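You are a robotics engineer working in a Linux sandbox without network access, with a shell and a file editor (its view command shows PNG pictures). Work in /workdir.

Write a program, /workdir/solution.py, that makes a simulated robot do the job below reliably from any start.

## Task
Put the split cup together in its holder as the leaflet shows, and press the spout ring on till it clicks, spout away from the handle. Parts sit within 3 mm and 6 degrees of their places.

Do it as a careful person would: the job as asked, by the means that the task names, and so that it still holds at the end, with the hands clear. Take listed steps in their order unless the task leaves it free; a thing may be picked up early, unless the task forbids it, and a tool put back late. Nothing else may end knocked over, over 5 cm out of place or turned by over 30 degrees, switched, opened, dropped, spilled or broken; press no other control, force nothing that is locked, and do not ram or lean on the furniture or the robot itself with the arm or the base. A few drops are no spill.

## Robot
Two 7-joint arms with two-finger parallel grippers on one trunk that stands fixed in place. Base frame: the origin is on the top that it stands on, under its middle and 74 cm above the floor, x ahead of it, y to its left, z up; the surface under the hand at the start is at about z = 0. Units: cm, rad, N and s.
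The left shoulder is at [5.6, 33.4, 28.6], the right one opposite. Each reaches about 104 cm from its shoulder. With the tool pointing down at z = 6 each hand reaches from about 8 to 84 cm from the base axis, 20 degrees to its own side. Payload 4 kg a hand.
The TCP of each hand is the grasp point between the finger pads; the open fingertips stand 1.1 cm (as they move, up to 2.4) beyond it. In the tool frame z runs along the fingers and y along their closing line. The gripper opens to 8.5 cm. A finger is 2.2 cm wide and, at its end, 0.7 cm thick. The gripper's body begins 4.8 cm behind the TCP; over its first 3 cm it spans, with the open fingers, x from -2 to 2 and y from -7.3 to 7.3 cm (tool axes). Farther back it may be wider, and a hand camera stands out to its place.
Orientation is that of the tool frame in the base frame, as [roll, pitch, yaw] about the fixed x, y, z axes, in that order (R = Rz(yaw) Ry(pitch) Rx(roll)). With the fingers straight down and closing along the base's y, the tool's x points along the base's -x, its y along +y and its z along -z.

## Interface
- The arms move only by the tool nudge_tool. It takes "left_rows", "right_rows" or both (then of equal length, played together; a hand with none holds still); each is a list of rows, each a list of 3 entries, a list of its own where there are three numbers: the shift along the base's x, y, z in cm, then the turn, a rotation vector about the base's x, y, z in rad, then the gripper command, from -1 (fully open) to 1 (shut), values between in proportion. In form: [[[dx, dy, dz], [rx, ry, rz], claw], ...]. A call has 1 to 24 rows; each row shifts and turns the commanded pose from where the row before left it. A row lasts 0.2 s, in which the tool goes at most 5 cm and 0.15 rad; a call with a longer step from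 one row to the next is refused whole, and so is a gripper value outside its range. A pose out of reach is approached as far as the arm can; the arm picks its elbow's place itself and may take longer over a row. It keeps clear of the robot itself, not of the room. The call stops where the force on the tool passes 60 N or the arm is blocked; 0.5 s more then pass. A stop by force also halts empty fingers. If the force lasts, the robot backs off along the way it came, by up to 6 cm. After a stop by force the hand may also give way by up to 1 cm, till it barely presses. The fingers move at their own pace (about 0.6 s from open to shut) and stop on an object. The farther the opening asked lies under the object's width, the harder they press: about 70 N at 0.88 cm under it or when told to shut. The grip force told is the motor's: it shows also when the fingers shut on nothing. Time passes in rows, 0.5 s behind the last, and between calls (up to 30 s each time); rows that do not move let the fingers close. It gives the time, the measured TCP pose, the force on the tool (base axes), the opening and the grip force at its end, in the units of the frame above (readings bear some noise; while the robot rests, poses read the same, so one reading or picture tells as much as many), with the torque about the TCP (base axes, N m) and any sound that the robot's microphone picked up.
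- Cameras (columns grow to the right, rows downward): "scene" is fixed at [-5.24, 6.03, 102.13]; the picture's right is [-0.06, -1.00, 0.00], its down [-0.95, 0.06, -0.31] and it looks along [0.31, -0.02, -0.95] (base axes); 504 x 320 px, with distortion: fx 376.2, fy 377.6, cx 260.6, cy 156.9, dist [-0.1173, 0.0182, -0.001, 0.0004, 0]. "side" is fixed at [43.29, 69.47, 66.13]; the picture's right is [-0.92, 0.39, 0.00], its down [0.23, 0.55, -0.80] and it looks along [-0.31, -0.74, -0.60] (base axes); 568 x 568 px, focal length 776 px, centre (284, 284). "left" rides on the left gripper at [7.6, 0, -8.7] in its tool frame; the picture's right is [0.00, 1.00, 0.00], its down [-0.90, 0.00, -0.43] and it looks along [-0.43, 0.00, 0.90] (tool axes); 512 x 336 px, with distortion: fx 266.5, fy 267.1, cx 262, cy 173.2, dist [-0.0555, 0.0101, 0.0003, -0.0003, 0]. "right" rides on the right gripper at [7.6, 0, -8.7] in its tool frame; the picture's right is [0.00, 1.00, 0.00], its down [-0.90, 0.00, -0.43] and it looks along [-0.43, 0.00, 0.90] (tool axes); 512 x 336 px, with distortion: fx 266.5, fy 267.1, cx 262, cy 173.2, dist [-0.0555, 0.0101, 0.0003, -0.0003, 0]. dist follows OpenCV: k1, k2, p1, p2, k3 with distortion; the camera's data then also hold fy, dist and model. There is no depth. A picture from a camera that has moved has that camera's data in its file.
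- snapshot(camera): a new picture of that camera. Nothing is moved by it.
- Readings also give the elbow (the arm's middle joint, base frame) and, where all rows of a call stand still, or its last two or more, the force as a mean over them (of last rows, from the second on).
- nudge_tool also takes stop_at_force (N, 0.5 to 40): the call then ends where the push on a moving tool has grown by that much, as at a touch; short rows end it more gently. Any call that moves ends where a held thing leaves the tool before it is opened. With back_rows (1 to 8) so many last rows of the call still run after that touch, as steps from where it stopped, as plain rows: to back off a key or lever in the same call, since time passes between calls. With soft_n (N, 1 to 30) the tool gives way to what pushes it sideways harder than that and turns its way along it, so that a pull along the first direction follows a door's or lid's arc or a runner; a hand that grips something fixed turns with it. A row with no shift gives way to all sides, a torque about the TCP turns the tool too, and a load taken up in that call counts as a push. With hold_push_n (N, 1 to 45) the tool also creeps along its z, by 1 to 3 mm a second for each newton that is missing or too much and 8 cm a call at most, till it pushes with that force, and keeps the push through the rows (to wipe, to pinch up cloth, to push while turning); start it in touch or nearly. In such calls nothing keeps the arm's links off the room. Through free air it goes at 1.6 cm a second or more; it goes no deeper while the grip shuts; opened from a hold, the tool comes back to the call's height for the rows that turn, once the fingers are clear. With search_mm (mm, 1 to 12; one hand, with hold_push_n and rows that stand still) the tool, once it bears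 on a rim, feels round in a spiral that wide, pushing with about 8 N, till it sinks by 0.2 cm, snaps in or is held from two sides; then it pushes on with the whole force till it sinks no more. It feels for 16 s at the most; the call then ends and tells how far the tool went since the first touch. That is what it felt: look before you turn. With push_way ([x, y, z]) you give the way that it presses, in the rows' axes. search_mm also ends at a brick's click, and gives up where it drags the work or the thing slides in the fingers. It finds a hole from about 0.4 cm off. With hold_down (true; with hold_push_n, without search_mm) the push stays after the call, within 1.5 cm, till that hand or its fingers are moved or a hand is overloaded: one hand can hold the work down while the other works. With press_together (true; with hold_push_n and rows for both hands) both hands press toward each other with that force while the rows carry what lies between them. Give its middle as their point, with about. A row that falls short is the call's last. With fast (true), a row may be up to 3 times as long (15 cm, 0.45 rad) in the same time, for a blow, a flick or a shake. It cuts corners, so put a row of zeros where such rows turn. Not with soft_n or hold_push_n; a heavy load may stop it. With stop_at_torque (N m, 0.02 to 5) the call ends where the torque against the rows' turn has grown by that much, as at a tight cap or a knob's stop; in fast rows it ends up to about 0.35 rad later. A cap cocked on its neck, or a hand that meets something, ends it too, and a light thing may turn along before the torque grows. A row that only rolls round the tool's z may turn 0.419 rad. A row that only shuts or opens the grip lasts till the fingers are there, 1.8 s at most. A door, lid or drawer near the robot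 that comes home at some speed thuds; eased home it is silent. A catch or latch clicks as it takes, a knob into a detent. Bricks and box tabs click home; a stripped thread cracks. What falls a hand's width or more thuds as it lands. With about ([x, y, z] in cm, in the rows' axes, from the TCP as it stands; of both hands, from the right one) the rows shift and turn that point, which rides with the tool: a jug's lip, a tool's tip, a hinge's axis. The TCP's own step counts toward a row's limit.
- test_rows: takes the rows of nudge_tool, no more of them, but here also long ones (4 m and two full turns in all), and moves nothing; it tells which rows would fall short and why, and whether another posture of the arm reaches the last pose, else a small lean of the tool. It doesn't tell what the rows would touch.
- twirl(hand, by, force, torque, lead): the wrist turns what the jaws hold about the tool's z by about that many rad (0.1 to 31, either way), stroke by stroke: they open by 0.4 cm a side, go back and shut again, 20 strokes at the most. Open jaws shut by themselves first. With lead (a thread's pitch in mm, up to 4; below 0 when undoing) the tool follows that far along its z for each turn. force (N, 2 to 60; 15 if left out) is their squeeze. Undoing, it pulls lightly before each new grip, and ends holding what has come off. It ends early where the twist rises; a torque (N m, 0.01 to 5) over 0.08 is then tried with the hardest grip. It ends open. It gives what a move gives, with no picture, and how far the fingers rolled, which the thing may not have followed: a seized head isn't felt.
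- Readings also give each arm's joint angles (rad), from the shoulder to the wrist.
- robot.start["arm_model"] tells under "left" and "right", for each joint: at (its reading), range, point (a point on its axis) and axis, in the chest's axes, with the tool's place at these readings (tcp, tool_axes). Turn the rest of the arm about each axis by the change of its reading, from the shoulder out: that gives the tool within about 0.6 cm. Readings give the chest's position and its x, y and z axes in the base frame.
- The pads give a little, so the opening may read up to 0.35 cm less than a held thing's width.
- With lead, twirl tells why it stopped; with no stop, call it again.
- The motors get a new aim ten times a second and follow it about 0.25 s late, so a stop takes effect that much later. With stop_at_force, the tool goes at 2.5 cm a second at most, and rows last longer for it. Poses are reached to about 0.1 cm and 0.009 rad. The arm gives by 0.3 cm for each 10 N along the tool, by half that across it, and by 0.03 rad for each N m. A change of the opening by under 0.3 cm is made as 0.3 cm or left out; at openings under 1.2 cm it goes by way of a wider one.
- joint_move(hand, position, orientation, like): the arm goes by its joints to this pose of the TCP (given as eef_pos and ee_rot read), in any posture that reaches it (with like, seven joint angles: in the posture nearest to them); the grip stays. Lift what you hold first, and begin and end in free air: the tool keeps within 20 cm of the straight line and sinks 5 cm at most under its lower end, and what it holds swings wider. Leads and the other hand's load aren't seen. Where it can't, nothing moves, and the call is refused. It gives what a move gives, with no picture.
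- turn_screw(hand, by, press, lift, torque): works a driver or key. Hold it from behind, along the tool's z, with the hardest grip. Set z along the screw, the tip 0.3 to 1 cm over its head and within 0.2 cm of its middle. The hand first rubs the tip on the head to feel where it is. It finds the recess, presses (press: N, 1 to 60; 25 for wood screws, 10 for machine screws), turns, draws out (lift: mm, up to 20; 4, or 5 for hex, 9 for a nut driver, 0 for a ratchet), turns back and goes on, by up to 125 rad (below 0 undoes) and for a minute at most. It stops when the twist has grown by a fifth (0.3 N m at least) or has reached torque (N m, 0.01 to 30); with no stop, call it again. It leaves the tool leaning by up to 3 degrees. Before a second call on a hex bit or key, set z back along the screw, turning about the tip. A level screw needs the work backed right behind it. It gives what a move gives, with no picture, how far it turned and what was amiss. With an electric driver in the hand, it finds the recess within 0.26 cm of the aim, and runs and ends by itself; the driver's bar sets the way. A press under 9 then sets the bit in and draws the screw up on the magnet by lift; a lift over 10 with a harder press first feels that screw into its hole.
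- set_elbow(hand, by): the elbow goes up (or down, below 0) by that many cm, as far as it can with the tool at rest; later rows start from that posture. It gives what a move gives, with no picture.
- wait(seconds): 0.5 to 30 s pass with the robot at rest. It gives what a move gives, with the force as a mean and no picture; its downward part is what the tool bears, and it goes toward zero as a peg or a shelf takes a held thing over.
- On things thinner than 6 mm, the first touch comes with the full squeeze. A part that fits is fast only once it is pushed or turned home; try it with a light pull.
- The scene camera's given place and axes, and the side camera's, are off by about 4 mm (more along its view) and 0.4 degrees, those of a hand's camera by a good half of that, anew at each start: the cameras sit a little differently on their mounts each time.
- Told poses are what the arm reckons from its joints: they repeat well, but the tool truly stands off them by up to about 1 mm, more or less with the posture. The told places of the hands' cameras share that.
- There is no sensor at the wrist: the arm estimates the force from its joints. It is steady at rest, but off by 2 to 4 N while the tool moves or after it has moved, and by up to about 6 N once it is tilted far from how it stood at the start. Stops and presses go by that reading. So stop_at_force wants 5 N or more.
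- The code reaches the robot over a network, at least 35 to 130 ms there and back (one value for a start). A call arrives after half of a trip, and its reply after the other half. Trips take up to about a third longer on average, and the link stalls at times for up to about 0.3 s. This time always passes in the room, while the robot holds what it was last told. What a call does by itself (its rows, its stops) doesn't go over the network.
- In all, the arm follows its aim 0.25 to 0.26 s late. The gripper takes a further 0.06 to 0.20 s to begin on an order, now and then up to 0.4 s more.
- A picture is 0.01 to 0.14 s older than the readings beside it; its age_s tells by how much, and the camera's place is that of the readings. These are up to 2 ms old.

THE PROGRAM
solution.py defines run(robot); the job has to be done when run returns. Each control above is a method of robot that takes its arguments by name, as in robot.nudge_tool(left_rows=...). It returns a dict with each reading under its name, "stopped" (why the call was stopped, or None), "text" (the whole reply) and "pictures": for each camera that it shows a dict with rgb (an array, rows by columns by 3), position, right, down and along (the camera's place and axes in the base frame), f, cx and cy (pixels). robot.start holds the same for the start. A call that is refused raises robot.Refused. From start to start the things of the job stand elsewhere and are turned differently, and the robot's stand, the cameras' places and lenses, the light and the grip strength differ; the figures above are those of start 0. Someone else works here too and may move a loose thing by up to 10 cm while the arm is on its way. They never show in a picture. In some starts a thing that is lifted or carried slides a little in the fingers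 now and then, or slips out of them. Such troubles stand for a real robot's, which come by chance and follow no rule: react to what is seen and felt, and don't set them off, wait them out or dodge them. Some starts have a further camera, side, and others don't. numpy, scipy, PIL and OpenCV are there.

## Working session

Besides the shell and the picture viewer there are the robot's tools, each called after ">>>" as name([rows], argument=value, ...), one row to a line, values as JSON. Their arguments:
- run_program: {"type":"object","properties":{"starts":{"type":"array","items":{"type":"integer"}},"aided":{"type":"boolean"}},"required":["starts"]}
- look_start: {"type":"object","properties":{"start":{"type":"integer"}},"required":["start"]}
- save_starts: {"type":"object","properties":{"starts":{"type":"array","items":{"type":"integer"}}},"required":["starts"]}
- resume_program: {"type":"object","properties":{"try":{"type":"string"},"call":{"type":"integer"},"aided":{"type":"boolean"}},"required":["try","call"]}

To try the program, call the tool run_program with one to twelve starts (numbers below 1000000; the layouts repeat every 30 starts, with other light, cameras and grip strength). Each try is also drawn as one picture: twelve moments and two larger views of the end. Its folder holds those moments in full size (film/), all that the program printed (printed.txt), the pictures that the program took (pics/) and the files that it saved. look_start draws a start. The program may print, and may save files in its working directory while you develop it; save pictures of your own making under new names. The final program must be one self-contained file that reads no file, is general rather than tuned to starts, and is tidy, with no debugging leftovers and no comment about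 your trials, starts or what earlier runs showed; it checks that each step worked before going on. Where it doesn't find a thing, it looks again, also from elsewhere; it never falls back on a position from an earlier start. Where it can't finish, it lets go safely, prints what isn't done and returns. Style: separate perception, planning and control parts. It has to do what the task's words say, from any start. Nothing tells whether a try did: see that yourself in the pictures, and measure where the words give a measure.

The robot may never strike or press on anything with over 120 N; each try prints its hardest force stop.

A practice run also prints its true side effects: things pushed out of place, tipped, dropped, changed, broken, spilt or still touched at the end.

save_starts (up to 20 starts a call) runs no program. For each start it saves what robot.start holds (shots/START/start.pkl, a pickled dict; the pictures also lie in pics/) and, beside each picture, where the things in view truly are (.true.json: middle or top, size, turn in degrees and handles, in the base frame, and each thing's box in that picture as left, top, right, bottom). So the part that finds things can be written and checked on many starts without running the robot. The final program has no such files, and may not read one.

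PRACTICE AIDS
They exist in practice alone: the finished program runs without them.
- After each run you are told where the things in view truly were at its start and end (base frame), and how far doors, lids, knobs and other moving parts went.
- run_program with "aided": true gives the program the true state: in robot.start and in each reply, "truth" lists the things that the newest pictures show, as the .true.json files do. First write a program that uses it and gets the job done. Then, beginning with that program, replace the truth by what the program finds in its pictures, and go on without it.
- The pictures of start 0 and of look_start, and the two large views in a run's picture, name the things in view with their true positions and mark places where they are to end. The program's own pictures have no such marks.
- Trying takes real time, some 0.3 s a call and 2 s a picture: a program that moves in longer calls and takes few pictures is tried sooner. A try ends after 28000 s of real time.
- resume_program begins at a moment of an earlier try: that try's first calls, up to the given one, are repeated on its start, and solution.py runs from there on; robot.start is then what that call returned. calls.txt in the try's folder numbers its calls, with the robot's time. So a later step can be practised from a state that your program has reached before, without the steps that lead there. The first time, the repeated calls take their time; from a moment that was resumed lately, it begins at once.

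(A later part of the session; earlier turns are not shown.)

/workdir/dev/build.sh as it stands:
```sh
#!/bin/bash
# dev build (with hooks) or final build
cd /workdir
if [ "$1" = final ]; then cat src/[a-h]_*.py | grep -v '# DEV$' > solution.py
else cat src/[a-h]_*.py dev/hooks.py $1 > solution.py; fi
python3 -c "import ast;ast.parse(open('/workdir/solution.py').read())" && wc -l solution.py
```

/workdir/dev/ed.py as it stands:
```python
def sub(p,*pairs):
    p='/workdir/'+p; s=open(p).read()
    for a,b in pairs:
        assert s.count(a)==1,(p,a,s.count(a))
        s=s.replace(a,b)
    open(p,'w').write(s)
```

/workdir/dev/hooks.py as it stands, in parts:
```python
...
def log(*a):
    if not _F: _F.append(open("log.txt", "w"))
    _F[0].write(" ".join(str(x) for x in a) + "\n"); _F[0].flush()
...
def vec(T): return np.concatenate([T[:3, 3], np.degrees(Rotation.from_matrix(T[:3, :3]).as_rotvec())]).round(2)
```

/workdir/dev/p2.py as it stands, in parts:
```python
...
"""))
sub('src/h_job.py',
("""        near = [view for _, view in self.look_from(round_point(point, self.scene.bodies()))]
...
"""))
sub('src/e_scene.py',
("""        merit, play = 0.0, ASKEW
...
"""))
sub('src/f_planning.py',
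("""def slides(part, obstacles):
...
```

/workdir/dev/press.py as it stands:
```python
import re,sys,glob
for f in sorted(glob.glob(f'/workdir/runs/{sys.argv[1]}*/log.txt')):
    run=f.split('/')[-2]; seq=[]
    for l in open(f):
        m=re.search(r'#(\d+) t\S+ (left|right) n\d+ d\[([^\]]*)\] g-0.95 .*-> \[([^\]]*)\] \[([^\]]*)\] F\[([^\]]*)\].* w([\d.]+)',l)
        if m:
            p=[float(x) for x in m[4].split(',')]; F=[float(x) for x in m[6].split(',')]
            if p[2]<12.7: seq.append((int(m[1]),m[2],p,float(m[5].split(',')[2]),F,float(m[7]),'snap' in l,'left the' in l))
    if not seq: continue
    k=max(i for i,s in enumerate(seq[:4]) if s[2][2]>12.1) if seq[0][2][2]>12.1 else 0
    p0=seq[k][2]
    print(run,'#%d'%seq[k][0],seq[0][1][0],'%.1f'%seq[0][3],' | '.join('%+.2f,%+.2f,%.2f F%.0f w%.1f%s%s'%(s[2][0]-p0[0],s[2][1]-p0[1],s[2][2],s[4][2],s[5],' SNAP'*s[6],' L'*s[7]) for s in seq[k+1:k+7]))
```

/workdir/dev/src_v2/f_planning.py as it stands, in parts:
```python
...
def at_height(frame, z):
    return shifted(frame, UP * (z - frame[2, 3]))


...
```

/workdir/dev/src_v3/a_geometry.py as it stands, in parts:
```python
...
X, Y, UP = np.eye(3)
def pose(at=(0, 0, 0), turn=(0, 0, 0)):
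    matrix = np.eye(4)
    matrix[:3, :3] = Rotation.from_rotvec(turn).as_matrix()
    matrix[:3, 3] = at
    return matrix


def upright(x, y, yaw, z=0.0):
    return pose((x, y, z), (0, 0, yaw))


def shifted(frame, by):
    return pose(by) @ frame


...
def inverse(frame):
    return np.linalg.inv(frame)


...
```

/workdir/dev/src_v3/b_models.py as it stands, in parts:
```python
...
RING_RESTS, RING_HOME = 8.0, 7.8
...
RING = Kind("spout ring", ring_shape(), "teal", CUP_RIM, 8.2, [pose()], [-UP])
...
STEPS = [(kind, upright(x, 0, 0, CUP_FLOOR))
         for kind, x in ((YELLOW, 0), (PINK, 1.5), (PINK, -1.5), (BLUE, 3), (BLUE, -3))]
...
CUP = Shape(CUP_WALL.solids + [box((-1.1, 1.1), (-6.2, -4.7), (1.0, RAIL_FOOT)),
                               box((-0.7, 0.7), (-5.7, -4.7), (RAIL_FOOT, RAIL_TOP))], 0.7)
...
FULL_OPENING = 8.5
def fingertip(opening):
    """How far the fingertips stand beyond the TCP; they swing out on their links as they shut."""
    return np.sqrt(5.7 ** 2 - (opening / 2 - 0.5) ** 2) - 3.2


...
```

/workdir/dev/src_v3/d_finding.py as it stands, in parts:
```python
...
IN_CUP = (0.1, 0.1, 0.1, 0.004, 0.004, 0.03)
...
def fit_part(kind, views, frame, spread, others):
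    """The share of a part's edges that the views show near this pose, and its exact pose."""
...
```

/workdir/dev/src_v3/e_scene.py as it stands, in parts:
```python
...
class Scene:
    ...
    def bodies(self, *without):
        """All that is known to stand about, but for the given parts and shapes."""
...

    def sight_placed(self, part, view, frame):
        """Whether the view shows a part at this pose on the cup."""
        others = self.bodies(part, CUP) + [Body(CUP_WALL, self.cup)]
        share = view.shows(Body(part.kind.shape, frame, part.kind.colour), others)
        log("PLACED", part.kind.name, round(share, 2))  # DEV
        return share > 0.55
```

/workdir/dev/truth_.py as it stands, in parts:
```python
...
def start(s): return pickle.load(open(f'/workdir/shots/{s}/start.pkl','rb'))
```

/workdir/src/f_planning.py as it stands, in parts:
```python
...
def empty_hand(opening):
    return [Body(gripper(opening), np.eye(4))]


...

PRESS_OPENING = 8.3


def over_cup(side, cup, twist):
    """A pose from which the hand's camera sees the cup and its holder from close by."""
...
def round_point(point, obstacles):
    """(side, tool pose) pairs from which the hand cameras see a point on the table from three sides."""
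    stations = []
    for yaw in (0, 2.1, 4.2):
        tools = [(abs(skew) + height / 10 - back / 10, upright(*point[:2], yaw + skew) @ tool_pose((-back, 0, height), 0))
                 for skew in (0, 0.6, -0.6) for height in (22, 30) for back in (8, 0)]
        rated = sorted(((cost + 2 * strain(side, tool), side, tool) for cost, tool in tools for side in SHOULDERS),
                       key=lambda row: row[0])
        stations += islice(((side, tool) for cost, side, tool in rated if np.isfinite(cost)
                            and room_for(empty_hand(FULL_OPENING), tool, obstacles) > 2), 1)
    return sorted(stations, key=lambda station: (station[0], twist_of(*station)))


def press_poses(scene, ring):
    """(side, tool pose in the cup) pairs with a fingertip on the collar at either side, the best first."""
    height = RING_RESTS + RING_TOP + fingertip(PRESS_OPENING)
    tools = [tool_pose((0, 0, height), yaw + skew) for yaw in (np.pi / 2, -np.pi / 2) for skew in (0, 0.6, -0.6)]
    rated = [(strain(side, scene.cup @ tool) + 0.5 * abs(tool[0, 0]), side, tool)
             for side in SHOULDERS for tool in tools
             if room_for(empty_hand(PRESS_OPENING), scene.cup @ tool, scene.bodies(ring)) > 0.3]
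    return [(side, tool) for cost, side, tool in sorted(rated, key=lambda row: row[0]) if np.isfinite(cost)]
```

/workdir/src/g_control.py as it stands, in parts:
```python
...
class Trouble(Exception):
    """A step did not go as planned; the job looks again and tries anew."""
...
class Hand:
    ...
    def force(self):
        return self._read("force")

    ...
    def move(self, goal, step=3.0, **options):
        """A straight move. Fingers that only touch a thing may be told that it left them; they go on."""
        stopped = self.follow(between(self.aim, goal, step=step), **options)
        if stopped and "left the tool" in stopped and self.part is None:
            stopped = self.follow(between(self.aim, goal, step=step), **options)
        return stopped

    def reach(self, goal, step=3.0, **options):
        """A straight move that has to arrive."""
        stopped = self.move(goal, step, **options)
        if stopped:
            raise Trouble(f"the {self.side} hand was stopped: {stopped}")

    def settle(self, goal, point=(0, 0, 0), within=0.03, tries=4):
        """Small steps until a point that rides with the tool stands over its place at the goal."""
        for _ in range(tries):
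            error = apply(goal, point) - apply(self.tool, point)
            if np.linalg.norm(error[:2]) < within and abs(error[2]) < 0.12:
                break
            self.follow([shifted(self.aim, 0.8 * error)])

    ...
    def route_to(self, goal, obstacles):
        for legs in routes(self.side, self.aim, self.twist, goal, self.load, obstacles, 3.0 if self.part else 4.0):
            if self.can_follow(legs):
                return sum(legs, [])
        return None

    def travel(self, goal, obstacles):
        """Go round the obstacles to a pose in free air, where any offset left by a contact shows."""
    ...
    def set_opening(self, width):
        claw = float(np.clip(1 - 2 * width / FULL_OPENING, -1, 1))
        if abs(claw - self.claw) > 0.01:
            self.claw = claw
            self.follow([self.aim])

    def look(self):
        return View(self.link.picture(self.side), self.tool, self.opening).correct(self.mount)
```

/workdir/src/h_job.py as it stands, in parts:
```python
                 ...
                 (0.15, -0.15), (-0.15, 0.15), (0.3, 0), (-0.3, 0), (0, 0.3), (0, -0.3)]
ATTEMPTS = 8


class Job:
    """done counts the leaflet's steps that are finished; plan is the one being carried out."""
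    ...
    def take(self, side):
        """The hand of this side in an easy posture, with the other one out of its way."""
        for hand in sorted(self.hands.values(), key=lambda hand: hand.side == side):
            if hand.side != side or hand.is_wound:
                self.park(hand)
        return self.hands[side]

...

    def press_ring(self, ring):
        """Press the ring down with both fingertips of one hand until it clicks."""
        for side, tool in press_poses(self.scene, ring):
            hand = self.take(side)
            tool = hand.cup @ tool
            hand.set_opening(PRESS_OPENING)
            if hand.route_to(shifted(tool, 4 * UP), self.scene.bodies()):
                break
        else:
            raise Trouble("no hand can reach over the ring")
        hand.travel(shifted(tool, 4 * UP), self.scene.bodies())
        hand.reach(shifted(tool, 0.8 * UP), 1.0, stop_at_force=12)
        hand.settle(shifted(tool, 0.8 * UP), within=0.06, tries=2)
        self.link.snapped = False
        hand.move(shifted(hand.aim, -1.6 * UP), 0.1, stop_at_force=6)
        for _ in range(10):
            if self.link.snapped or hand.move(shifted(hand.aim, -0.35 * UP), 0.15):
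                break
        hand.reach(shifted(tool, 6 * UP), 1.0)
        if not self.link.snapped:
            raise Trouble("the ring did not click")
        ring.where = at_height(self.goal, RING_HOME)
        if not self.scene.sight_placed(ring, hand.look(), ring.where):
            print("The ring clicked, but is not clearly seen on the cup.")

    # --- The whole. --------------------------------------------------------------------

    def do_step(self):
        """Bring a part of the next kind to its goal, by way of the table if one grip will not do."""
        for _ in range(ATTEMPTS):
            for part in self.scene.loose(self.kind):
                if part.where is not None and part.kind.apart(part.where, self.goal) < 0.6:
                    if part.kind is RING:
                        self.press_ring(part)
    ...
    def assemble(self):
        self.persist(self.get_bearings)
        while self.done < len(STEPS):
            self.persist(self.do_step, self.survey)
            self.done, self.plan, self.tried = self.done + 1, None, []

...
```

```bash
cd /workdir; cat src/c_vision.py
```

```text
# =====================================================================================
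# Perception
# =====================================================================================

# Middle and half width of the hue in degrees, then least and most saturation. Yellow pales in bright light.
COLOURS = {"wood": [(32, 17, 0.15, 0.56)], "yellow": [(43, 18, 0.55, 2), (60, 10, 0.33, 2)],
           "pink": [(348, 30, 0.33, 2)], "blue": [(238, 24, 0.34, 2)], "teal": [(177, 17, 0.33, 2)]}

# Pixels between samples across an edge; the power that keeps a blurred edge in its place.
STEP, GAMMA = 0.5, 1.35


def ramp(values, middle, width):
    return np.clip((values - middle) / width + 0.5, 0, 1)


def balanced(rgb):
    """The picture with the colour cast taken out, so that the table is grey."""
    image = rgb.astype(np.float32) + 4
    pixels = image[::4, ::4].reshape(-1, 3)
    usable = (pixels.min(1) > 50) & (pixels.max(1) < 254)
    if usable.sum() < 100:
        return image
    chroma = np.log(pixels[usable] / pixels[usable][:, 1:2])
    chroma = chroma[np.abs(chroma).max(1) < max(0.4, np.median(np.abs(chroma).max(1)))]
    counts, reds, blues = np.histogram2d(chroma[:, 0], chroma[:, 2], 40, [(-0.4, 0.4)] * 2)
    red, blue = np.unravel_index(cv2.GaussianBlur(counts, (0, 0), 1.0).argmax(), counts.shape)
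    return image / np.exp([reds[red] + 0.01, 0, blues[blue] + 0.01]).astype(np.float32)


class View:
    """One picture, with its camera's lens and place."""

    def __init__(self, picture, tool=None, opening=None):
        self.image = balanced(picture["rgb"])
        self.focal = np.array([picture["f"], picture.get("fy", picture["f"])])
        self.centre = np.array([picture["cx"], picture["cy"]])
        self.lens = np.array(picture.get("dist", np.zeros(5)), float)
        self.told = np.eye(4)
        axes = np.column_stack([picture["right"], picture["down"], picture["along"]])
        self.told[:3, :3] = Rotation.from_matrix(axes).as_matrix()
        self.told[:3, 3] = picture["position"]
        self.camera, self.tool = self.told, tool
        self.fingers = [] if tool is None else [Body(Shape(finger_solids(opening), 5), tool)]
        self._hsv = cv2.cvtColor(cv2.GaussianBlur(self.image, (0, 0), 0.5) / 255, cv2.COLOR_RGB2HSV)
        self._maps = {}

    def correct(self, mount):
        """Allow for how the camera truly sits on its mount."""
        self.camera = self.told @ mount
        return self

    def colour(self, name):
        """How much each pixel has the named colour, from 0 to 1."""
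        if name not in self._maps:
            hue, saturation, value = cv2.split(self._hsv)
            self._maps[name] = ramp(value, 0.07, 0.04) * np.max(
                [ramp(-np.abs((hue - middle + 180) % 360 - 180), -half, 8) * ramp(-saturation, -most, 0.1)
                 * ramp(saturation, least, 0.4 * min(least, 0.35)) for middle, half, least, most in COLOURS[name]], 0)
        return self._maps[name]

    def pixels(self, local):
        """Pixels of points given in the camera's frame."""
        depth = np.maximum(local[..., 2], 1e-3)
        x, y = np.clip(local[..., 0] / depth, -1.6, 1.6), np.clip(local[..., 1] / depth, -1.6, 1.6)
        k1, k2, p1, p2, k3 = self.lens
        r2 = x * x + y * y
        scale = 1 + r2 * (k1 + r2 * (k2 + r2 * k3))
        bent = np.stack([x * scale + 2 * p1 * x * y + p2 * (r2 + 2 * x * x),
                         y * scale + p1 * (r2 + 2 * y * y) + 2 * p2 * x * y], -1)
        return bent * self.focal + self.centre

    def project(self, points):
        return self.pixels(apply(inverse(self.camera), points))

    def on_level(self, pixels, height):
        """The points at this height that the pixels show, and their depths."""
        matrix = np.array([[self.focal[0], 0, self.centre[0]], [0, self.focal[1], self.centre[1]], [0, 0, 1]])
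        rays = cv2.undistortPoints(np.reshape(pixels, (-1, 1, 2)).astype(float), matrix, self.lens)[:, 0]
        rays = np.column_stack([rays, np.ones(len(rays))]) @ self.camera[:3, :3].T
        depths = (height - self.camera[2, 3]) / np.minimum(rays[:, 2], -1e-3)
        return self.camera[:3, 3] + rays * depths[:, None], depths

    def inside(self, pixels, border=0):
        size = np.array(self.image.shape[1::-1])
        return np.all((pixels >= border) & (pixels <= size - 1 - border), -1)

    def unhidden(self, points, others=(), colour=None):
        """Which points have no finger or other body before them, and not that colour right behind."""
        nearest, blends = np.full(len(points), np.inf), np.zeros(len(points), bool)
        for margin, group in ((0.3, self.fingers), (0.15, others)):
            for body in group:
                back = inverse(body.frame)
                hit = body.shape.first_hit(apply(back, self.camera[:3, 3]), apply(back, points), margin)
                blends[hit < nearest] = colour is not None and body.colour == colour
                nearest = np.minimum(nearest, hit)
        return (nearest > 1) & ~blends

    def shows(self, body, others):
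        """The share of a body's visible edges that have its colour just inside them."""
        shape = body.shape
        points = apply(body.frame, shape.points - 0.17 * unit(shape.normals_a + shape.normals_b))
        pixels = self.project(points)
        pixels = pixels[self.inside(pixels) & self.unhidden(points, others)]
        return sample(self.colour(body.colour), pixels[None]).mean() if len(pixels) > 8 else 0.0


def sample(image, pixels):
    pixels = pixels.astype(np.float32)
    return cv2.remap(image, pixels[..., 0], pixels[..., 1], cv2.INTER_LINEAR,
                     borderMode=cv2.BORDER_REPLICATE)


def steepest_fall(profiles, allowed):
    """Index, with a fraction, and size of the steepest fall in each row."""
    offsets = np.arange(-4, 5)
    kernel = (-offsets * np.exp(-0.5 * (offsets * STEP / 0.6) ** 2)).astype(np.float32)
    fall = cv2.filter2D(profiles.astype(np.float32), -1, kernel[None] / kernel[:4].sum(),
                        borderType=cv2.BORDER_REPLICATE)
    peak = np.zeros(fall.shape, bool)
    peak[:, 1:-1] = (fall[:, 1:-1] >= fall[:, :-2]) & (fall[:, 1:-1] > fall[:, 2:])
    merit = fall * peak * allowed
    best = np.clip(merit.argmax(1), 1, fall.shape[1] - 2)
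    rows = np.arange(len(fall))
    before, at, after = (fall[rows, best + k] for k in (-1, 0, 1))
    fraction = np.clip(0.5 * (before - after) / np.minimum(before - 2 * at + after, -1e-9), -0.5, 0.5)
    return best + fraction, np.where(merit.max(1) > 0, at, 0)


class Outline:
    """The silhouette of a coloured shape."""

    def __init__(self, shape, colour, others=()):
        self.shape, self.colour, self.others = shape, colour, others

    def edges(self, view, eye):
        return self.shape.outline(eye, 1 / view.focal[0])

    def locate(self, view, lines, offsets, reach):
        """Along each line of pixels, where the colour ends, and whether it clearly does."""
        rows = np.arange(len(lines))[:, None]
        kernel = np.array([[1, 1, 1, 1, 0, 0, 0, -1, -1, -1, -1]], np.float32) / 4
        drop = cv2.filter2D(sample(view.colour(self.colour), lines), -1, kernel,
                            borderType=cv2.BORDER_REPLICATE)
        rough = (drop * (np.abs(offsets) <= reach) * (1 - 0.4 * (offsets / reach) ** 2)).argmax(1)
        rough = np.clip(rough, 6, len(offsets) - 7)[:, None]
        colours = 255 * (sample(view.image, lines) / 255) ** GAMMA
        inner = colours[rows, rough + np.arange(-6, -3)].mean(1)
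        outer = unit(colours[rows, rough + np.arange(4, 7)].mean(1) + 2.5)
        own = unit(inner - np.sum(inner * outer, 1, keepdims=True) * outer)
        near = np.abs(np.arange(len(offsets)) - rough) <= 4
        index, size = steepest_fall(np.sum(colours * own[:, None], 2), near)
        return offsets[0] + index * STEP, (drop[rows, rough][:, 0] > 0.4) & (size > 1.0)


class Rim:
    """The middle line of the cup's rim, which is lighter than what lies to either side."""

    def __init__(self, others=()):
        self.others, self.colour = others, None

    def edges(self, view, eye):
        radial = revolve([(1, 0)], np.arange(180) * 2 * np.pi / 180)
        return radial * RIM_MIDDLE + UP * CUP_RIM, np.cross(UP, radial), radial

    def locate(self, view, lines, offsets, reach):
        light = sample(view.image, lines).min(2)
        kernel = np.array([[-1, -1, -1, 0, 0, 2, 2, 2, 0, 0, -1, -1, -1]], np.float32)
        ridge = cv2.filter2D(light, -1, kernel, borderType=cv2.BORDER_REPLICATE)
        crest = (ridge * (np.abs(offsets) <= reach) * (1 - 0.4 * (offsets / reach) ** 2)).argmax(1)
        steps = np.arange(len(offsets)) - crest[:, None]
        outer, fall = steepest_fall(light, (steps >= 0) & (steps <= 6))
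        inner, rise = steepest_fall(-light, (steps <= 0) & (steps >= -6))
        return offsets[0] + (inner + outer) / 2 * STEP, np.minimum(rise, fall) > 0.04 * light.max(1)


class Match:
    """A model's edge points, each paired with the edge found beside it in a picture."""

    def __init__(self, model, view, frame, camera, reach):
        self.view = view
        to_camera = inverse(camera) @ frame
        points, tangents, out = model.edges(view, inverse(to_camera)[:3, 3])
        at, ahead, outside = (view.pixels(apply(to_camera, points + 0.02 * way))
                              for way in (0, tangents, out))
        normals = unit((ahead - at)[:, ::-1] * [1, -1])
        normals *= np.sign(np.sum(normals * (outside - at), 1))[:, None]
        seen = view.inside(at, 4)
        seen[seen] = view.unhidden(apply(view.camera @ to_camera, points[seen]), model.others, model.colour)
        points, at, normals = points[seen], at[seen], normals[seen]
        self.expected = len(points)
        shift, found = np.zeros(0), np.zeros(0, bool)
        if self.expected:
            offsets = np.arange(-reach - 3, reach + 3.01, STEP)
            lines = at[:, None] + offsets[None, :, None] * normals[:, None]
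            shift, found = model.locate(view, lines, offsets, reach)
        self.points, self.normals = points[found], normals[found]
        self.targets = at[found] + shift[found, None] * self.normals

    def errors(self, frame, camera):
        at = self.view.pixels(apply(inverse(camera) @ frame, self.points))
        return np.sum((at - self.targets) * self.normals, 1)


class Fit:
    """Numbers that make models' edges fall on the pictures' edges.

    items are (model, view) pairs; place(x) gives a (model pose, camera pose) pair for each.
    spread says how far from zero each number is expected to lie. Afterwards x holds the numbers,
    support the share of each item's edge points that was confirmed and count their number.
    """

    def __init__(self, items, place, spread, reaches=(8, 5, 3, 2, 2), start=None):
        spread = np.asarray(spread, float)
        self.x = np.zeros(len(spread)) if start is None else np.array(start, float)
        for reach in reaches:
            self.matches = [Match(model, view, *poses, reach)
                            for (model, view), poses in zip(items, place(self.x))]
            for scale in (reach / 2, reach / 3, reach / 4, reach / 5):
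                self._descend(place, spread, scale)
        self.places = place(self.x)
        self.count = np.array([np.sum(np.abs(match.errors(*poses)) < 1.0)
                               for match, poses in zip(self.matches, self.places)])
        self.expected = np.array([match.expected for match in self.matches])
        self.support = self.count / np.maximum(self.expected, 1)

    def _errors(self, places):
        return np.concatenate([match.errors(*poses) for match, poses in zip(self.matches, places)])

    def _descend(self, place, spread, scale):
        errors = self._errors(place(self.x))
        slopes = np.column_stack([(self._errors(place(self.x + 1e-4 * axis)) - errors) / 1e-4
                                  for axis in np.eye(len(self.x))])
        weights = 1 / (1 + (errors / scale) ** 2) ** 2 / max(1.0, scale) ** 2
        stiffness = slopes.T @ (slopes * weights[:, None]) + np.diag(spread ** -2)
        self.x = self.x - np.linalg.solve(stiffness, slopes.T @ (weights * errors) + self.x / spread ** 2)
        self.doubt = np.sqrt(np.diag(np.linalg.inv(stiffness)))
```

```bash
cd /workdir; cat > /tmp/p.py <<'EOF'
from ed import sub
import re
sub('src/f_planning.py',
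('''PRESS_OPENING = 8.3


''',''),
('fingertip(PRESS_OPENING)','fingertip(FULL_OPENING)'),
('empty_hand(PRESS_OPENING)','empty_hand(FULL_OPENING)'))
s=open('src/h_job.py').read()
a=s.index('    def press_ring'); b=s.index('    # --- The whole.')
s=s[:a]+'''    def over_ring(self, ring):
        """Bring a hand over the ring; gives it and the pose in which both fingertips meet the collar."""
        for side, tool in press_poses(self.scene, ring):
            hand = self.take(side)
            hand.set_opening(FULL_OPENING)
            above = shifted(hand.cup @ tool, 4 * UP)
            if hand.route_to(above, self.scene.bodies()):
                hand.travel(above, self.scene.bodies())
                offset = self.scene.sight_ring(ring, hand.look(), hand.cup @ STEPS[-1][1])
                if offset is None:
                    raise Trouble("the ring is not seen on the cup")
                return hand, shifted(hand.cup @ tool, offset)
        raise Trouble("no hand can reach over the ring")

    def press_ring(self, ring):
        """Press until the ring clicks. The fingers are fully open, since only at their stop are they stiff."""
        hand, tool = self.over_ring(ring)
        hand.reach(shifted(tool, 0.8 * UP), 1.0, stop_at_force=12)
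        hand.settle(shifted(tool, 0.8 * UP), within=0.06, tries=3)
        hand.move(shifted(hand.aim, -1.6 * UP), 0.1, stop_at_force=6)
        touch = hand.tool[2, 3]
        for _ in range(12):
            if self.link.snapped or hand.force[2] > MOST_PRESS or hand.tool[2, 3] < touch - 0.5:
                break
            hand.reach(shifted(hand.aim, -0.22 * UP))
        hand.reach(shifted(tool, 6 * UP), 1.0)
        if not self.link.snapped:
            raise Trouble("the ring did not click")
        ring.where = at_height(self.goal, RING_HOME)
        if not self.scene.sight_placed(ring, hand.look(), ring.where):
            print("The ring clicked, but is not clearly seen on the cup.")

'''+s[b:]
open('src/h_job.py','w').write(s)
sub('src/h_job.py',
('ATTEMPTS = 8\n','ATTEMPTS, MOST_PRESS = 8, 51.0\n'),
('''        while self.done < len(STEPS):
''','''        while self.done < len(STEPS):
            self.link.snapped = False
'''))
sub('src/e_scene.py',
('''    def sight_placed(''','''    def sight_ring(self, ring, view, frame):
        """How far the ring lies beside this pose on the cup, or None if it is not seen there."""
        merit, seen = fit_part(RING, [view], frame, IN_CUP, self.bodies(ring, CUP))
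        log("RING", round(merit, 2), vec(inverse(frame) @ seen))  # DEV
        return np.clip(seen[:3, 3] - frame[:3, 3], -0.25, 0.25) * (1, 1, 0) if merit > 0.33 else None

    def sight_placed('''))
EOF
PYTHONPATH=dev python3 /tmp/p.py; sed -i 's/g-0.95 /g-(?:0.95|1.00) /' dev/press.py
cat > dev/e11.py <<'EOF'
import os
def run(robot):
    job = Job(robot); sc = job.scene
    T = robot.start['truth']; T = T['things'] if isinstance(T, dict) else T
    c = [t['centre'] for t in T if 'ring' in t['name']][0]
    sc.cup = upright(c[0], c[1] - 0.8, 0)
    for p, (k, g) in zip(sc.parts, STEPS): p.where, p.placed = sc.cup @ g, True
    job.done = 6
    for h in job.hands.values(): h.cup = sc.cup
    job.hands['left'].mount = pose((-0.13, 0.09, -0.41), np.radians((0.26, 0.06, 0.05)))
    job.press_ring(sc.parts[-1])
    print('snapped', job.link.snapped)
EOF
dev/build.sh dev/e11.py
```

```text
2069 solution.py
```

>>> resume_program(try="021_start73", call=403, aided=true)

```text
start 73: the program ran to its end; ended at 718 s after 19 calls; force stops 0; side effects: none; picture: runs/024_start73/film.png
truly, at the start (base frame, cm): medium divider middle [24.3, 26.4, 5.4], turned 141.0 degrees; narrow divider middle [19.3, 30.5, 5.4], turned 141.0 degrees; wide divider middle [26.7, 24.4, 5.4], turned 141.0 degrees; medium divider middle [29.2, 22.4, 5.4], turned 141.0 degrees; narrow divider middle [21.8, 28.4, 5.4], turned 141.0 degrees; cup handle middle [12.9, 0.7, 2.4], turned 179.0 degrees; spout ring middle [33.7, -22.4, 1.2], turned -2.0 degrees; split cup middle [30.0, 4.4, 4.6], turned -180.0 degrees; cup leaflet middle [50.9, 15.1, 13.3], turned -99.0 degrees; divider rack middle [24.3, 26.4, 1.3], turned -129.0 degrees
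truly, at the end (base frame, cm): medium divider middle [28.5, 5.0, 5.8], turned 179.0 degrees; narrow divider middle [27.0, 5.0, 5.8], turned -1.0 degrees; wide divider middle [30.1, 5.0, 5.8], turned 179.0 degrees; medium divider middle [31.6, 4.9, 5.8], turned 179.0 degrees; narrow divider middle [33.1, 4.9, 5.8], turned -1.0 degrees; cup handle middle [29.9, -2.3, 5.2], turned 178.0 degrees; spout ring middle [30.0, 5.8, 9.0], turned 180.0 degrees; split cup middle [30.0, 4.4, 4.6], turned 179.0 degrees; cup leaflet middle [50.9, 15.1, 13.3], turned -99.0 degrees; divider rack middle [24.3, 26.4, 1.3], turned -129.0 degrees
snapped True
```

```bash
cd /workdir; sed -E 's/ q\[[^]]*\] e\[[^]]*\]//' runs/024_start73/log.txt | cut -c1-200; ls runs/024_start73/pics
```

```text
   #3 t700.5 left n19 d[ -4.99 -36.98 -22.54] g-1.00  -> [30.04, 5.07, 15.4] [-3.141, 0.009, -1.573] F[0.9, -0.7, 0.8] T[0.23, 0.15, 0.01] w8.53 
   #4 snapshot {'camera': 'left'} pic 1
SPOUT 0.93 at 0.0 here 0.93
RING 0.53 [-0.13 -0.21  0.04  0.18 -0.04  0.11]
   #5 t703.0 left n4 d[ 0.13  0.21 -3.2 ] g-1.00 {'stop_at_force': 12} -> [30.16, 5.28, 12.27] [-3.141, 0.009, -1.571] F[-0.1, -0.1, 2.3] T[0.18, 0.0, 0.04] w8.53 
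   #6 t703.8 left n1 d[-0.02 -0.05  0.01] g-1.00  -> [30.16, 5.27, 12.26] [-3.14, 0.009, -1.571] F[0.0, -0.1, 2.4] T[0.19, 0.0, 0.03] w8.53 
   #7 t704.6 left n1 d[-0.02 -0.05  0.02] g-1.00  -> [30.18, 5.14, 12.26] [-3.14, 0.009, -1.571] F[-0.3, -0.2, 1.4] T[0.21, -0.03, 0.06] w8.53 
   #8 t705.4 left n1 d[-0.04  0.06  0.02] g-1.00  -> [30.15, 5.25, 12.25] [-3.14, 0.009, -1.571] F[0.4, -1.2, 1.0] T[0.36, 0.06, 0.08] w8.53 
   #9 t708.6 left n16 d[ 0.   0.  -1.6] g-1.00 {'stop_at_force': 6} -> [30.12, 5.2, 11.36] [-3.141, 0.009, -1.571] F[0.0, -1.3, 2.7] T[0.38, -0.05, 0.07] w8.53 ["stopped in row 13 (left hand): the for
   #10 t709.4 left n1 d[ 0.    0.   -0.22] g-1.00  -> [30.13, 5.18, 11.35] [-3.141, 0.007, -1.573] F[-0.4, -0.8, 6.1] T[0.37, 0.02, 0.06] w8.53 
   #11 t710.2 left n1 d[ 0.    0.   -0.22] g-1.00  -> [30.13, 5.18, 11.33] [3.14, 0.007, -1.573] F[-1.1, 0.5, 11.2] T[0.37, 0.08, 0.06] w8.55 
   #12 t711.1 left n1 d[ 0.    0.   -0.22] g-1.00  -> [30.13, 5.18, 11.32] [3.14, 0.007, -1.573] F[-1.9, 1.6, 16.1] T[0.36, 0.12, 0.05] w8.55 
   #13 t711.9 left n1 d[ 0.    0.   -0.22] g-1.00  -> [30.14, 5.21, 11.28] [3.14, 0.005, -1.573] F[-2.3, 0.9, 20.5] T[0.37, 0.19, 0.05] w8.55 
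   #14 t712.7 left n1 d[ 0.    0.   -0.22] g-1.00  -> [30.14, 5.21, 11.27] [3.14, 0.003, -1.573] F[-3.0, 1.8, 25.5] T[0.38, 0.23, 0.05] w8.55 
   #15 t713.5 left n1 d[ 0.    0.   -0.22] g-1.00  -> [30.15, 5.2, 11.26] [3.14, 0.003, -1.573] F[-3.6, 2.8, 30.3] T[0.38, 0.29, 0.04] w8.55 
   #16 t714.4 left n1 d[ 0.    0.   -0.22] g-1.00  -> [30.16, 5.2, 11.25] [3.14, 0.003, -1.573] F[-4.2, 3.9, 35.2] T[0.4, 0.32, 0.05] w8.55 
   #17 t715.2 left n1 d[ 0.    0.   -0.22] g-1.00  -> [30.15, 5.19, 11.15] [3.138, 0.003, -1.574] F[-4.0, 4.5, 39.2] T[0.42, 0.49, -0.01] w8.55 ['heard: snap']
   #18 t717.4 left n8 d[0.01 0.01 7.88] g-1.00  -> [30.11, 5.27, 17.53] [3.138, 0.0, -1.572] F[0.8, -0.7, 0.1] T[0.15, 0.07, 0.06] w8.53 
   #19 snapshot {'camera': 'left'} pic 2
PLACED spout ring 0.65
453_left.json
453_left.png
468_left.json
468_left.png
```

```bash
cd /workdir; dev/build.sh
```

```text
2057 solution.py
```

>>> run_program(starts=[90,91,93,95,96,97,98,99,100,105,106,109])

```text
start 90: the program ran to its end; ended at 469 s after 303 calls; force stops 0; side effects: none; picture: runs/025_start90/film.png
truly, at the start (base frame, cm): medium divider middle [27.1, 17.3, 5.4], turned 179.0 degrees; narrow divider middle [20.7, 17.4, 5.4], turned 179.0 degrees; wide divider middle [30.3, 17.2, 5.4], turned 179.0 degrees; medium divider middle [33.5, 17.2, 5.4], turned 179.0 degrees; narrow divider middle [23.9, 17.3, 5.4], turned 179.0 degrees; cup handle middle [11.8, 12.9, 2.4], turned 138.0 degrees; spout ring middle [22.5, -22.2, 1.2], turned -128.0 degrees; cup leaflet middle [48.9, 4.8, 13.3], turned -94.0 degrees; split cup middle [20.0, -0.6, 4.6], turned -180.0 degrees; divider rack middle [27.1, 17.3, 1.3], turned -91.0 degrees
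truly, at the end (base frame, cm): medium divider middle [21.5, 0.0, 5.8], turned 1.0 degrees; narrow divider middle [23.0, 0.0, 5.8], turned -180.0 degrees; wide divider middle [19.9, 0.1, 5.8], turned -180.0 degrees; medium divider middle [18.5, 0.0, 5.8], turned -180.0 degrees; narrow divider middle [16.9, 0.1, 5.8], turned -180.0 degrees; cup handle middle [20.0, -7.3, 5.2], turned -180.0 degrees; spout ring middle [20.0, 0.8, 9.0], turned 180.0 degrees; divider rack middle [27.1, 17.3, 1.3], turned -91.0 degrees
The cup is assembled.

start 91: the program ran to its end; ended at 474 s after 296 calls; force stops 0; side effects: none; picture: runs/025_start91/film.png
truly, at the start (base frame, cm): medium divider middle [30.9, 25.7, 5.4], turned 154.0 degrees; narrow divider middle [25.1, 28.5, 5.4], turned 154.0 degrees; wide divider middle [33.7, 24.2, 5.4], turned 154.0 degrees; medium divider middle [36.6, 22.8, 5.4], turned 154.0 degrees; narrow divider middle [28.0, 27.1, 5.4], turned 154.0 degrees; cup handle middle [31.2, -5.1, 2.4], turned -61.0 degrees; spout ring middle [16.9, -22.3, 1.2], turned -10.0 degrees; split cup middle [35.0, 4.4, 4.6], turned -180.0 degrees; cup leaflet middle [59.9, -5.9, 13.3], turned -78.0 degrees; divider rack middle [30.9, 25.7, 1.3], turned -116.0 degrees
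truly, at the end (base frame, cm): medium divider middle [33.5, 4.9, 5.8], turned -180.0 degrees; narrow divider middle [32.0, 4.9, 5.8], turned 180.0 degrees; wide divider middle [35.0, 4.9, 5.8], turned -180.0 degrees; medium divider middle [36.5, 4.9, 5.8], turned 180.0 degrees; narrow divider middle [37.9, 4.9, 5.8], turned 0.0 degrees; cup handle middle [35.0, -2.3, 5.2], turned -180.0 degrees; spout ring middle [35.0, 5.8, 9.0], turned 180.0 degrees; divider rack middle [30.9, 25.7, 1.3], turned -116.0 degrees
The cup is assembled.

start 93: the program ran to its end; ended at 403 s after 265 calls; force stops 0; side effects: none; picture: runs/025_start93/film.png
truly, at the start (base frame, cm): medium divider middle [44.1, 18.9, 5.4], turned -178.0 degrees; narrow divider middle [37.7, 18.7, 5.4], turned -178.0 degrees; wide divider middle [47.3, 19.0, 5.4], turned -178.0 degrees; medium divider middle [50.5, 19.1, 5.4], turned -178.0 degrees; narrow divider middle [40.9, 18.8, 5.4], turned -178.0 degrees; cup handle middle [28.9, 11.6, 2.4], turned 164.0 degrees; spout ring middle [22.8, -19.0, 1.2], turned -96.0 degrees; cup leaflet middle [60.3, -14.6, 13.3], turned -86.0 degrees; divider rack middle [44.1, 18.9, 1.3], turned -88.0 degrees; split cup middle [35.0, -5.6, 4.6], turned -180.0 degrees
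truly, at the end (base frame, cm): medium divider middle [33.6, -5.0, 5.8], turned 179.0 degrees; narrow divider middle [38.0, -5.0, 5.8], turned 179.0 degrees; wide divider middle [35.0, -5.0, 5.8], turned 179.0 degrees; medium divider middle [36.6, -5.0, 5.8], turned 179.0 degrees; narrow divider middle [32.0, -5.0, 5.8], turned 179.0 degrees; cup handle middle [34.9, -12.3, 5.2], turned 179.0 degrees; spout ring middle [35.0, -4.2, 9.0], turned 180.0 degrees; divider rack middle [44.1, 18.9, 1.3], turned -88.0 degrees
The cup is assembled.

start 95: the program ran to its end; ended at 470 s after 298 calls; force stops 0; side effects: none; picture: runs/025_start95/film.png
truly, at the start (base frame, cm): medium divider middle [25.9, 23.2, 5.4], turned -179.0 degrees; narrow divider middle [19.5, 23.1, 5.4], turned -179.0 degrees; wide divider middle [29.1, 23.2, 5.4], turned -179.0 degrees; medium divider middle [32.3, 23.2, 5.4], turned -179.0 degrees; narrow divider middle [22.7, 23.1, 5.4], turned -179.0 degrees; cup handle middle [39.8, -5.8, 2.4], turned -153.0 degrees; spout ring middle [11.1, -18.6, 1.2], turned -6.0 degrees; split cup middle [30.0, -0.6, 4.6], turned -180.0 degrees; cup leaflet middle [54.4, 7.5, 13.3], turned -90.0 degrees; divider rack middle [25.9, 23.2, 1.3], turned -89.0 degrees
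truly, at the end (base frame, cm): medium divider middle [31.5, 0.0, 5.8], turned 0.0 degrees; narrow divider middle [27.1, 0.0, 5.8], turned 0.0 degrees; wide divider middle [30.0, 0.0, 5.8], turned 0.0 degrees; medium divider middle [28.6, 0.0, 5.8], turned 180.0 degrees; narrow divider middle [33.0, 0.0, 5.8], turned 0.0 degrees; cup handle middle [30.0, -7.3, 5.2], turned -180.0 degrees; spout ring middle [30.1, 0.8, 9.0], turned -180.0 degrees; divider rack middle [25.8, 23.2, 1.3], turned -89.0 degrees
The cup is assembled.

start 96: the program ran to its end; ended at 401 s after 937 calls; force stops 0; side effects: none; picture: runs/025_start96/film.png
truly, at the start (base frame, cm): medium divider middle [23.6, 29.3, 5.4], turned -176.0 degrees; narrow divider middle [17.2, 28.9, 5.4], turned -176.0 degrees; wide divider middle [26.8, 29.5, 5.4], turned -176.0 degrees; medium divider middle [29.9, 29.7, 5.4], turned -176.0 degrees; narrow divider middle [20.4, 29.1, 5.4], turned -176.0 degrees; cup handle middle [24.0, -11.0, 2.4], turned -96.0 degrees; spout ring middle [29.2, -28.6, 1.2], turned -133.0 degrees; cup leaflet middle [50.1, -6.4, 13.3], turned -92.0 degrees; split cup middle [25.0, 4.4, 4.6], turned -180.0 degrees; divider rack middle [23.6, 29.3, 1.3], turned -86.0 degrees
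truly, at the end (base frame, cm): medium divider middle [26.5, 5.0, 5.8], turned -180.0 degrees; narrow divider middle [17.2, 28.9, 5.4], turned -176.0 degrees; wide divider middle [25.0, 5.0, 5.8], turned 0.0 degrees; medium divider middle [23.5, 4.9, 5.8], turned 0.0 degrees; narrow divider middle [20.4, 29.1, 5.4], turned -176.0 degrees; cup handle middle [24.0, -11.0, 2.4], turned -96.0 degrees; spout ring middle [29.2, -28.6, 1.2], turned -133.0 degrees; divider rack middle [23.6, 29.3, 1.3], turned -86.0 degrees; split cup middle [25.0, 4.4, 4.6], turned -180.0 degrees
Trouble: the right hand was stopped: out of reach.
Trouble: the right hand was stopped: out of reach.
Trouble: the right hand was stopped: out of reach.
Trouble: the right hand was stopped: out of reach.
Trouble: the right hand was stopped: out of reach.
Trouble: the right hand was stopped: out of reach.
Trouble: the right hand was stopped: out of reach.
Trouble: the right hand was stopped: out of reach.
Stopped: 8 attempts failed.
Not in place: blue divider, blue divider, handle, spout ring.

start 97: the program ran to its end; ended at 545 s after 344 calls; force stops 0; side effects: none; picture: runs/025_start97/film.png
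truly, at the start (base frame, cm): medium divider middle [34.0, 24.2, 5.4], turned 146.0 degrees; narrow divider middle [28.7, 27.7, 5.4], turned 146.0 degrees; wide divider middle [36.7, 22.4, 5.4], turned 146.0 degrees; medium divider middle [39.3, 20.6, 5.4], turned 146.0 degrees; narrow divider middle [31.4, 26.0, 5.4], turned 146.0 degrees; cup handle middle [32.2, -14.4, 2.4], turned 31.0 degrees; spout ring middle [29.0, -28.6, 1.2], turned 136.0 degrees; split cup middle [35.0, 4.4, 4.6], turned -180.0 degrees; cup leaflet middle [58.5, 0.0, 13.3], turned -92.0 degrees; divider rack middle [34.0, 24.2, 1.3], turned -124.0 degrees
truly, at the end (base frame, cm): medium divider middle [36.5, 5.0, 5.8], turned 180.0 degrees; narrow divider middle [32.0, 5.1, 5.8], turned 180.0 degrees; wide divider middle [35.1, 5.0, 5.8], turned 180.0 degrees; medium divider middle [33.5, 5.0, 5.8], turned 180.0 degrees; narrow divider middle [38.0, 5.0, 5.8], turned 0.0 degrees; cup handle middle [35.0, -2.3, 5.2], turned 180.0 degrees; spout ring middle [35.0, 5.8, 9.0], turned -179.0 degrees; divider rack middle [34.0, 24.2, 1.3], turned -124.0 degrees
Trouble: the spout ring slipped out of the fingers.
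The cup is assembled.

start 98: the program ran to its end; ended at 414 s after 286 calls; force stops 0; side effects: none; picture: runs/025_start98/film.png
truly, at the start (base frame, cm): medium divider middle [22.6, 20.2, 5.4], turned 166.0 degrees; narrow divider middle [16.4, 21.7, 5.4], turned 166.0 degrees; wide divider middle [25.7, 19.4, 5.4], turned 166.0 degrees; medium divider middle [28.8, 18.7, 5.4], turned 166.0 degrees; narrow divider middle [19.5, 21.0, 5.4], turned 166.0 degrees; cup handle middle [28.1, -18.0, 2.4], turned -76.0 degrees; spout ring middle [7.3, -16.7, 1.2], turned 66.0 degrees; cup leaflet middle [53.9, 1.8, 13.3], turned -85.0 degrees; split cup middle [25.0, -0.6, 4.6], turned -180.0 degrees; divider rack middle [22.6, 20.2, 1.3], turned -104.0 degrees
truly, at the end (base frame, cm): medium divider middle [23.5, 0.0, 5.8], turned 179.0 degrees; narrow divider middle [28.0, -0.1, 5.8], turned 179.0 degrees; wide divider middle [25.0, -0.1, 5.8], turned 179.0 degrees; medium divider middle [26.5, -0.1, 5.8], turned 179.0 degrees; narrow divider middle [22.0, -0.1, 5.8], turned 179.0 degrees; cup handle middle [25.0, -7.4, 5.2], turned 180.0 degrees; spout ring middle [25.0, 0.7, 9.0], turned 180.0 degrees; divider rack middle [22.6, 20.2, 1.3], turned -104.0 degrees
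The cup is assembled.

start 99: the program ran to its end; ended at 642 s after 384 calls; force stops 0; side effects: none; picture: runs/025_start99/film.png
truly, at the start (base frame, cm): medium divider middle [23.1, 29.7, 5.4], turned -161.0 degrees; narrow divider middle [17.1, 27.7, 5.4], turned -161.0 degrees; wide divider middle [26.2, 30.7, 5.4], turned -161.0 degrees; medium divider middle [29.2, 31.7, 5.4], turned -161.0 degrees; narrow divider middle [20.1, 28.7, 5.4], turned -161.0 degrees; cup handle middle [22.4, -8.2, 2.4], turned -81.0 degrees; spout ring middle [31.3, -27.4, 1.2], turned 41.0 degrees; cup leaflet middle [48.2, 9.6, 13.3], turned -82.0 degrees; split cup middle [25.0, 4.4, 4.6], turned -180.0 degrees; divider rack middle [23.1, 29.7, 1.3], turned -71.0 degrees
truly, at the end (base frame, cm): medium divider middle [26.5, 5.0, 5.8], turned 180.0 degrees; narrow divider middle [28.1, 5.0, 5.8], turned 180.0 degrees; wide divider middle [25.1, 5.1, 5.8], turned 180.0 degrees; medium divider middle [23.6, 5.0, 5.8], turned 0.0 degrees; narrow divider middle [22.0, 5.1, 5.8], turned 180.0 degrees; cup handle middle [25.0, -2.3, 5.2], turned 180.0 degrees; spout ring middle [25.0, 5.9, 9.0], turned -180.0 degrees; divider rack middle [23.1, 29.7, 1.3], turned -71.0 degrees
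Trouble: the blue divider slipped out of the fingers.
The cup is assembled.

start 100: the program ran to its end; ended at 422 s after 286 calls; force stops 0; side effects: none; picture: runs/025_start100/film.png
truly, at the start (base frame, cm): medium divider middle [32.3, 20.8, 5.4], turned -177.0 degrees; narrow divider middle [25.9, 20.4, 5.4], turned -177.0 degrees; wide divider middle [35.5, 20.9, 5.4], turned -177.0 degrees; medium divider middle [38.7, 21.1, 5.4], turned -177.0 degrees; narrow divider middle [29.1, 20.6, 5.4], turned -177.0 degrees; cup handle middle [41.7, 5.8, 2.4], turned 153.0 degrees; spout ring middle [25.2, -23.3, 1.2], turned 18.0 degrees; cup leaflet middle [55.9, 2.4, 13.3], turned -90.0 degrees; split cup middle [25.0, 4.4, 4.6], turned -180.0 degrees; divider rack middle [32.3, 20.8, 1.3], turned -87.0 degrees
truly, at the end (base frame, cm): medium divider middle [26.6, 5.0, 5.8], turned 180.0 degrees; narrow divider middle [28.0, 5.1, 5.8], turned 180.0 degrees; wide divider middle [25.1, 5.0, 5.8], turned 180.0 degrees; medium divider middle [23.6, 5.0, 5.8], turned 180.0 degrees; narrow divider middle [22.0, 4.9, 5.8], turned -180.0 degrees; cup handle middle [25.1, -2.3, 5.2], turned 180.0 degrees; spout ring middle [25.1, 5.8, 9.0], turned -180.0 degrees; divider rack middle [32.3, 20.8, 1.3], turned -87.0 degrees
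The cup is assembled.

start 105: the program ran to its end; ended at 472 s after 303 calls; force stops 0; side effects: none; picture: runs/025_start105/film.png
truly, at the start (base frame, cm): medium divider middle [22.1, 26.4, 5.4], turned -180.0 degrees; narrow divider middle [15.7, 26.3, 5.4], turned -180.0 degrees; wide divider middle [25.3, 26.4, 5.4], turned -180.0 degrees; medium divider middle [28.5, 26.4, 5.4], turned -180.0 degrees; narrow divider middle [18.9, 26.4, 5.4], turned -180.0 degrees; cup handle middle [41.5, 4.1, 2.4], turned -175.0 degrees; spout ring middle [35.5, -16.3, 1.2], turned -28.0 degrees; split cup middle [30.0, 4.4, 4.6], turned -180.0 degrees; cup leaflet middle [55.3, 0.7, 13.3], turned -90.0 degrees; divider rack middle [22.1, 26.4, 1.3], turned -90.0 degrees
truly, at the end (base frame, cm): medium divider middle [31.5, 5.0, 5.8], turned 0.0 degrees; narrow divider middle [33.1, 5.0, 5.8], turned 180.0 degrees; wide divider middle [30.1, 5.0, 5.8], turned 0.0 degrees; medium divider middle [28.5, 5.0, 5.8], turned 0.0 degrees; narrow divider middle [27.0, 5.0, 5.8], turned -180.0 degrees; cup handle middle [30.0, -2.3, 5.2], turned 180.0 degrees; spout ring middle [30.0, 5.8, 9.0], turned 180.0 degrees; divider rack middle [22.1, 26.4, 1.3], turned -90.0 degrees
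The cup is assembled.

start 106: the program ran to its end; ended at 453 s after 287 calls; force stops 0; side effects: none; picture: runs/025_start106/film.png
truly, at the start (base frame, cm): medium divider middle [25.7, 18.7, 5.4], turned 177.0 degrees; narrow divider middle [19.3, 19.0, 5.4], turned 177.0 degrees; wide divider middle [28.9, 18.5, 5.4], turned 177.0 degrees; medium divider middle [32.1, 18.3, 5.4], turned 177.0 degrees; narrow divider middle [22.5, 18.9, 5.4], turned 177.0 degrees; cup handle middle [20.5, -16.4, 2.4], turned 87.0 degrees; spout ring middle [24.8, -33.8, 1.2], turned -58.0 degrees; cup leaflet middle [50.2, -6.4, 13.3], turned -94.0 degrees; split cup middle [25.0, -5.6, 4.6], turned -180.0 degrees; divider rack middle [25.7, 18.7, 1.3], turned -93.0 degrees
truly, at the end (base frame, cm): medium divider middle [26.5, -5.1, 5.8], turned -180.0 degrees; narrow divider middle [21.9, -5.1, 5.8], turned -180.0 degrees; wide divider middle [24.9, -5.1, 5.8], turned -180.0 degrees; medium divider middle [23.4, -5.1, 5.8], turned 0.0 degrees; narrow divider middle [27.9, -5.1, 5.8], turned 0.0 degrees; cup handle middle [24.9, -12.3, 5.2], turned -180.0 degrees; spout ring middle [25.0, -4.2, 9.0], turned 179.0 degrees; divider rack middle [25.7, 18.7, 1.3], turned -93.0 degrees
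The cup is assembled.

start 109: the program ran to its end; ended at 463 s after 287 calls; force stops 0; side effects: none; picture: runs/025_start109/film.png
truly, at the start (base frame, cm): medium divider middle [35.2, 21.1, 5.4], turned 154.0 degrees; narrow divider middle [29.4, 24.0, 5.4], turned 154.0 degrees; wide divider middle [38.0, 19.7, 5.4], turned 154.0 degrees; medium divider middle [40.9, 18.3, 5.4], turned 154.0 degrees; narrow divider middle [32.3, 22.5, 5.4], turned 154.0 degrees; cup handle middle [14.0, 0.9, 2.4], turned 80.0 degrees; spout ring middle [33.5, -23.8, 1.2], turned -76.0 degrees; split cup middle [30.0, -0.6, 4.6], turned -180.0 degrees; cup leaflet middle [57.8, -6.2, 13.3], turned -92.0 degrees; divider rack middle [35.2, 21.1, 1.3], turned -116.0 degrees
truly, at the end (base frame, cm): medium divider middle [28.6, 0.0, 5.8], turned -180.0 degrees; narrow divider middle [27.1, 0.1, 5.8], turned 180.0 degrees; wide divider middle [30.1, 0.0, 5.8], turned 180.0 degrees; medium divider middle [31.6, 0.0, 5.8], turned 180.0 degrees; narrow divider middle [33.0, 0.0, 5.8], turned 0.0 degrees; cup handle middle [30.1, -7.3, 5.2], turned 180.0 degrees; spout ring middle [30.1, 0.8, 9.0], turned 180.0 degrees; divider rack middle [35.2, 21.1, 1.3], turned -116.0 degrees
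The cup is assembled.
```

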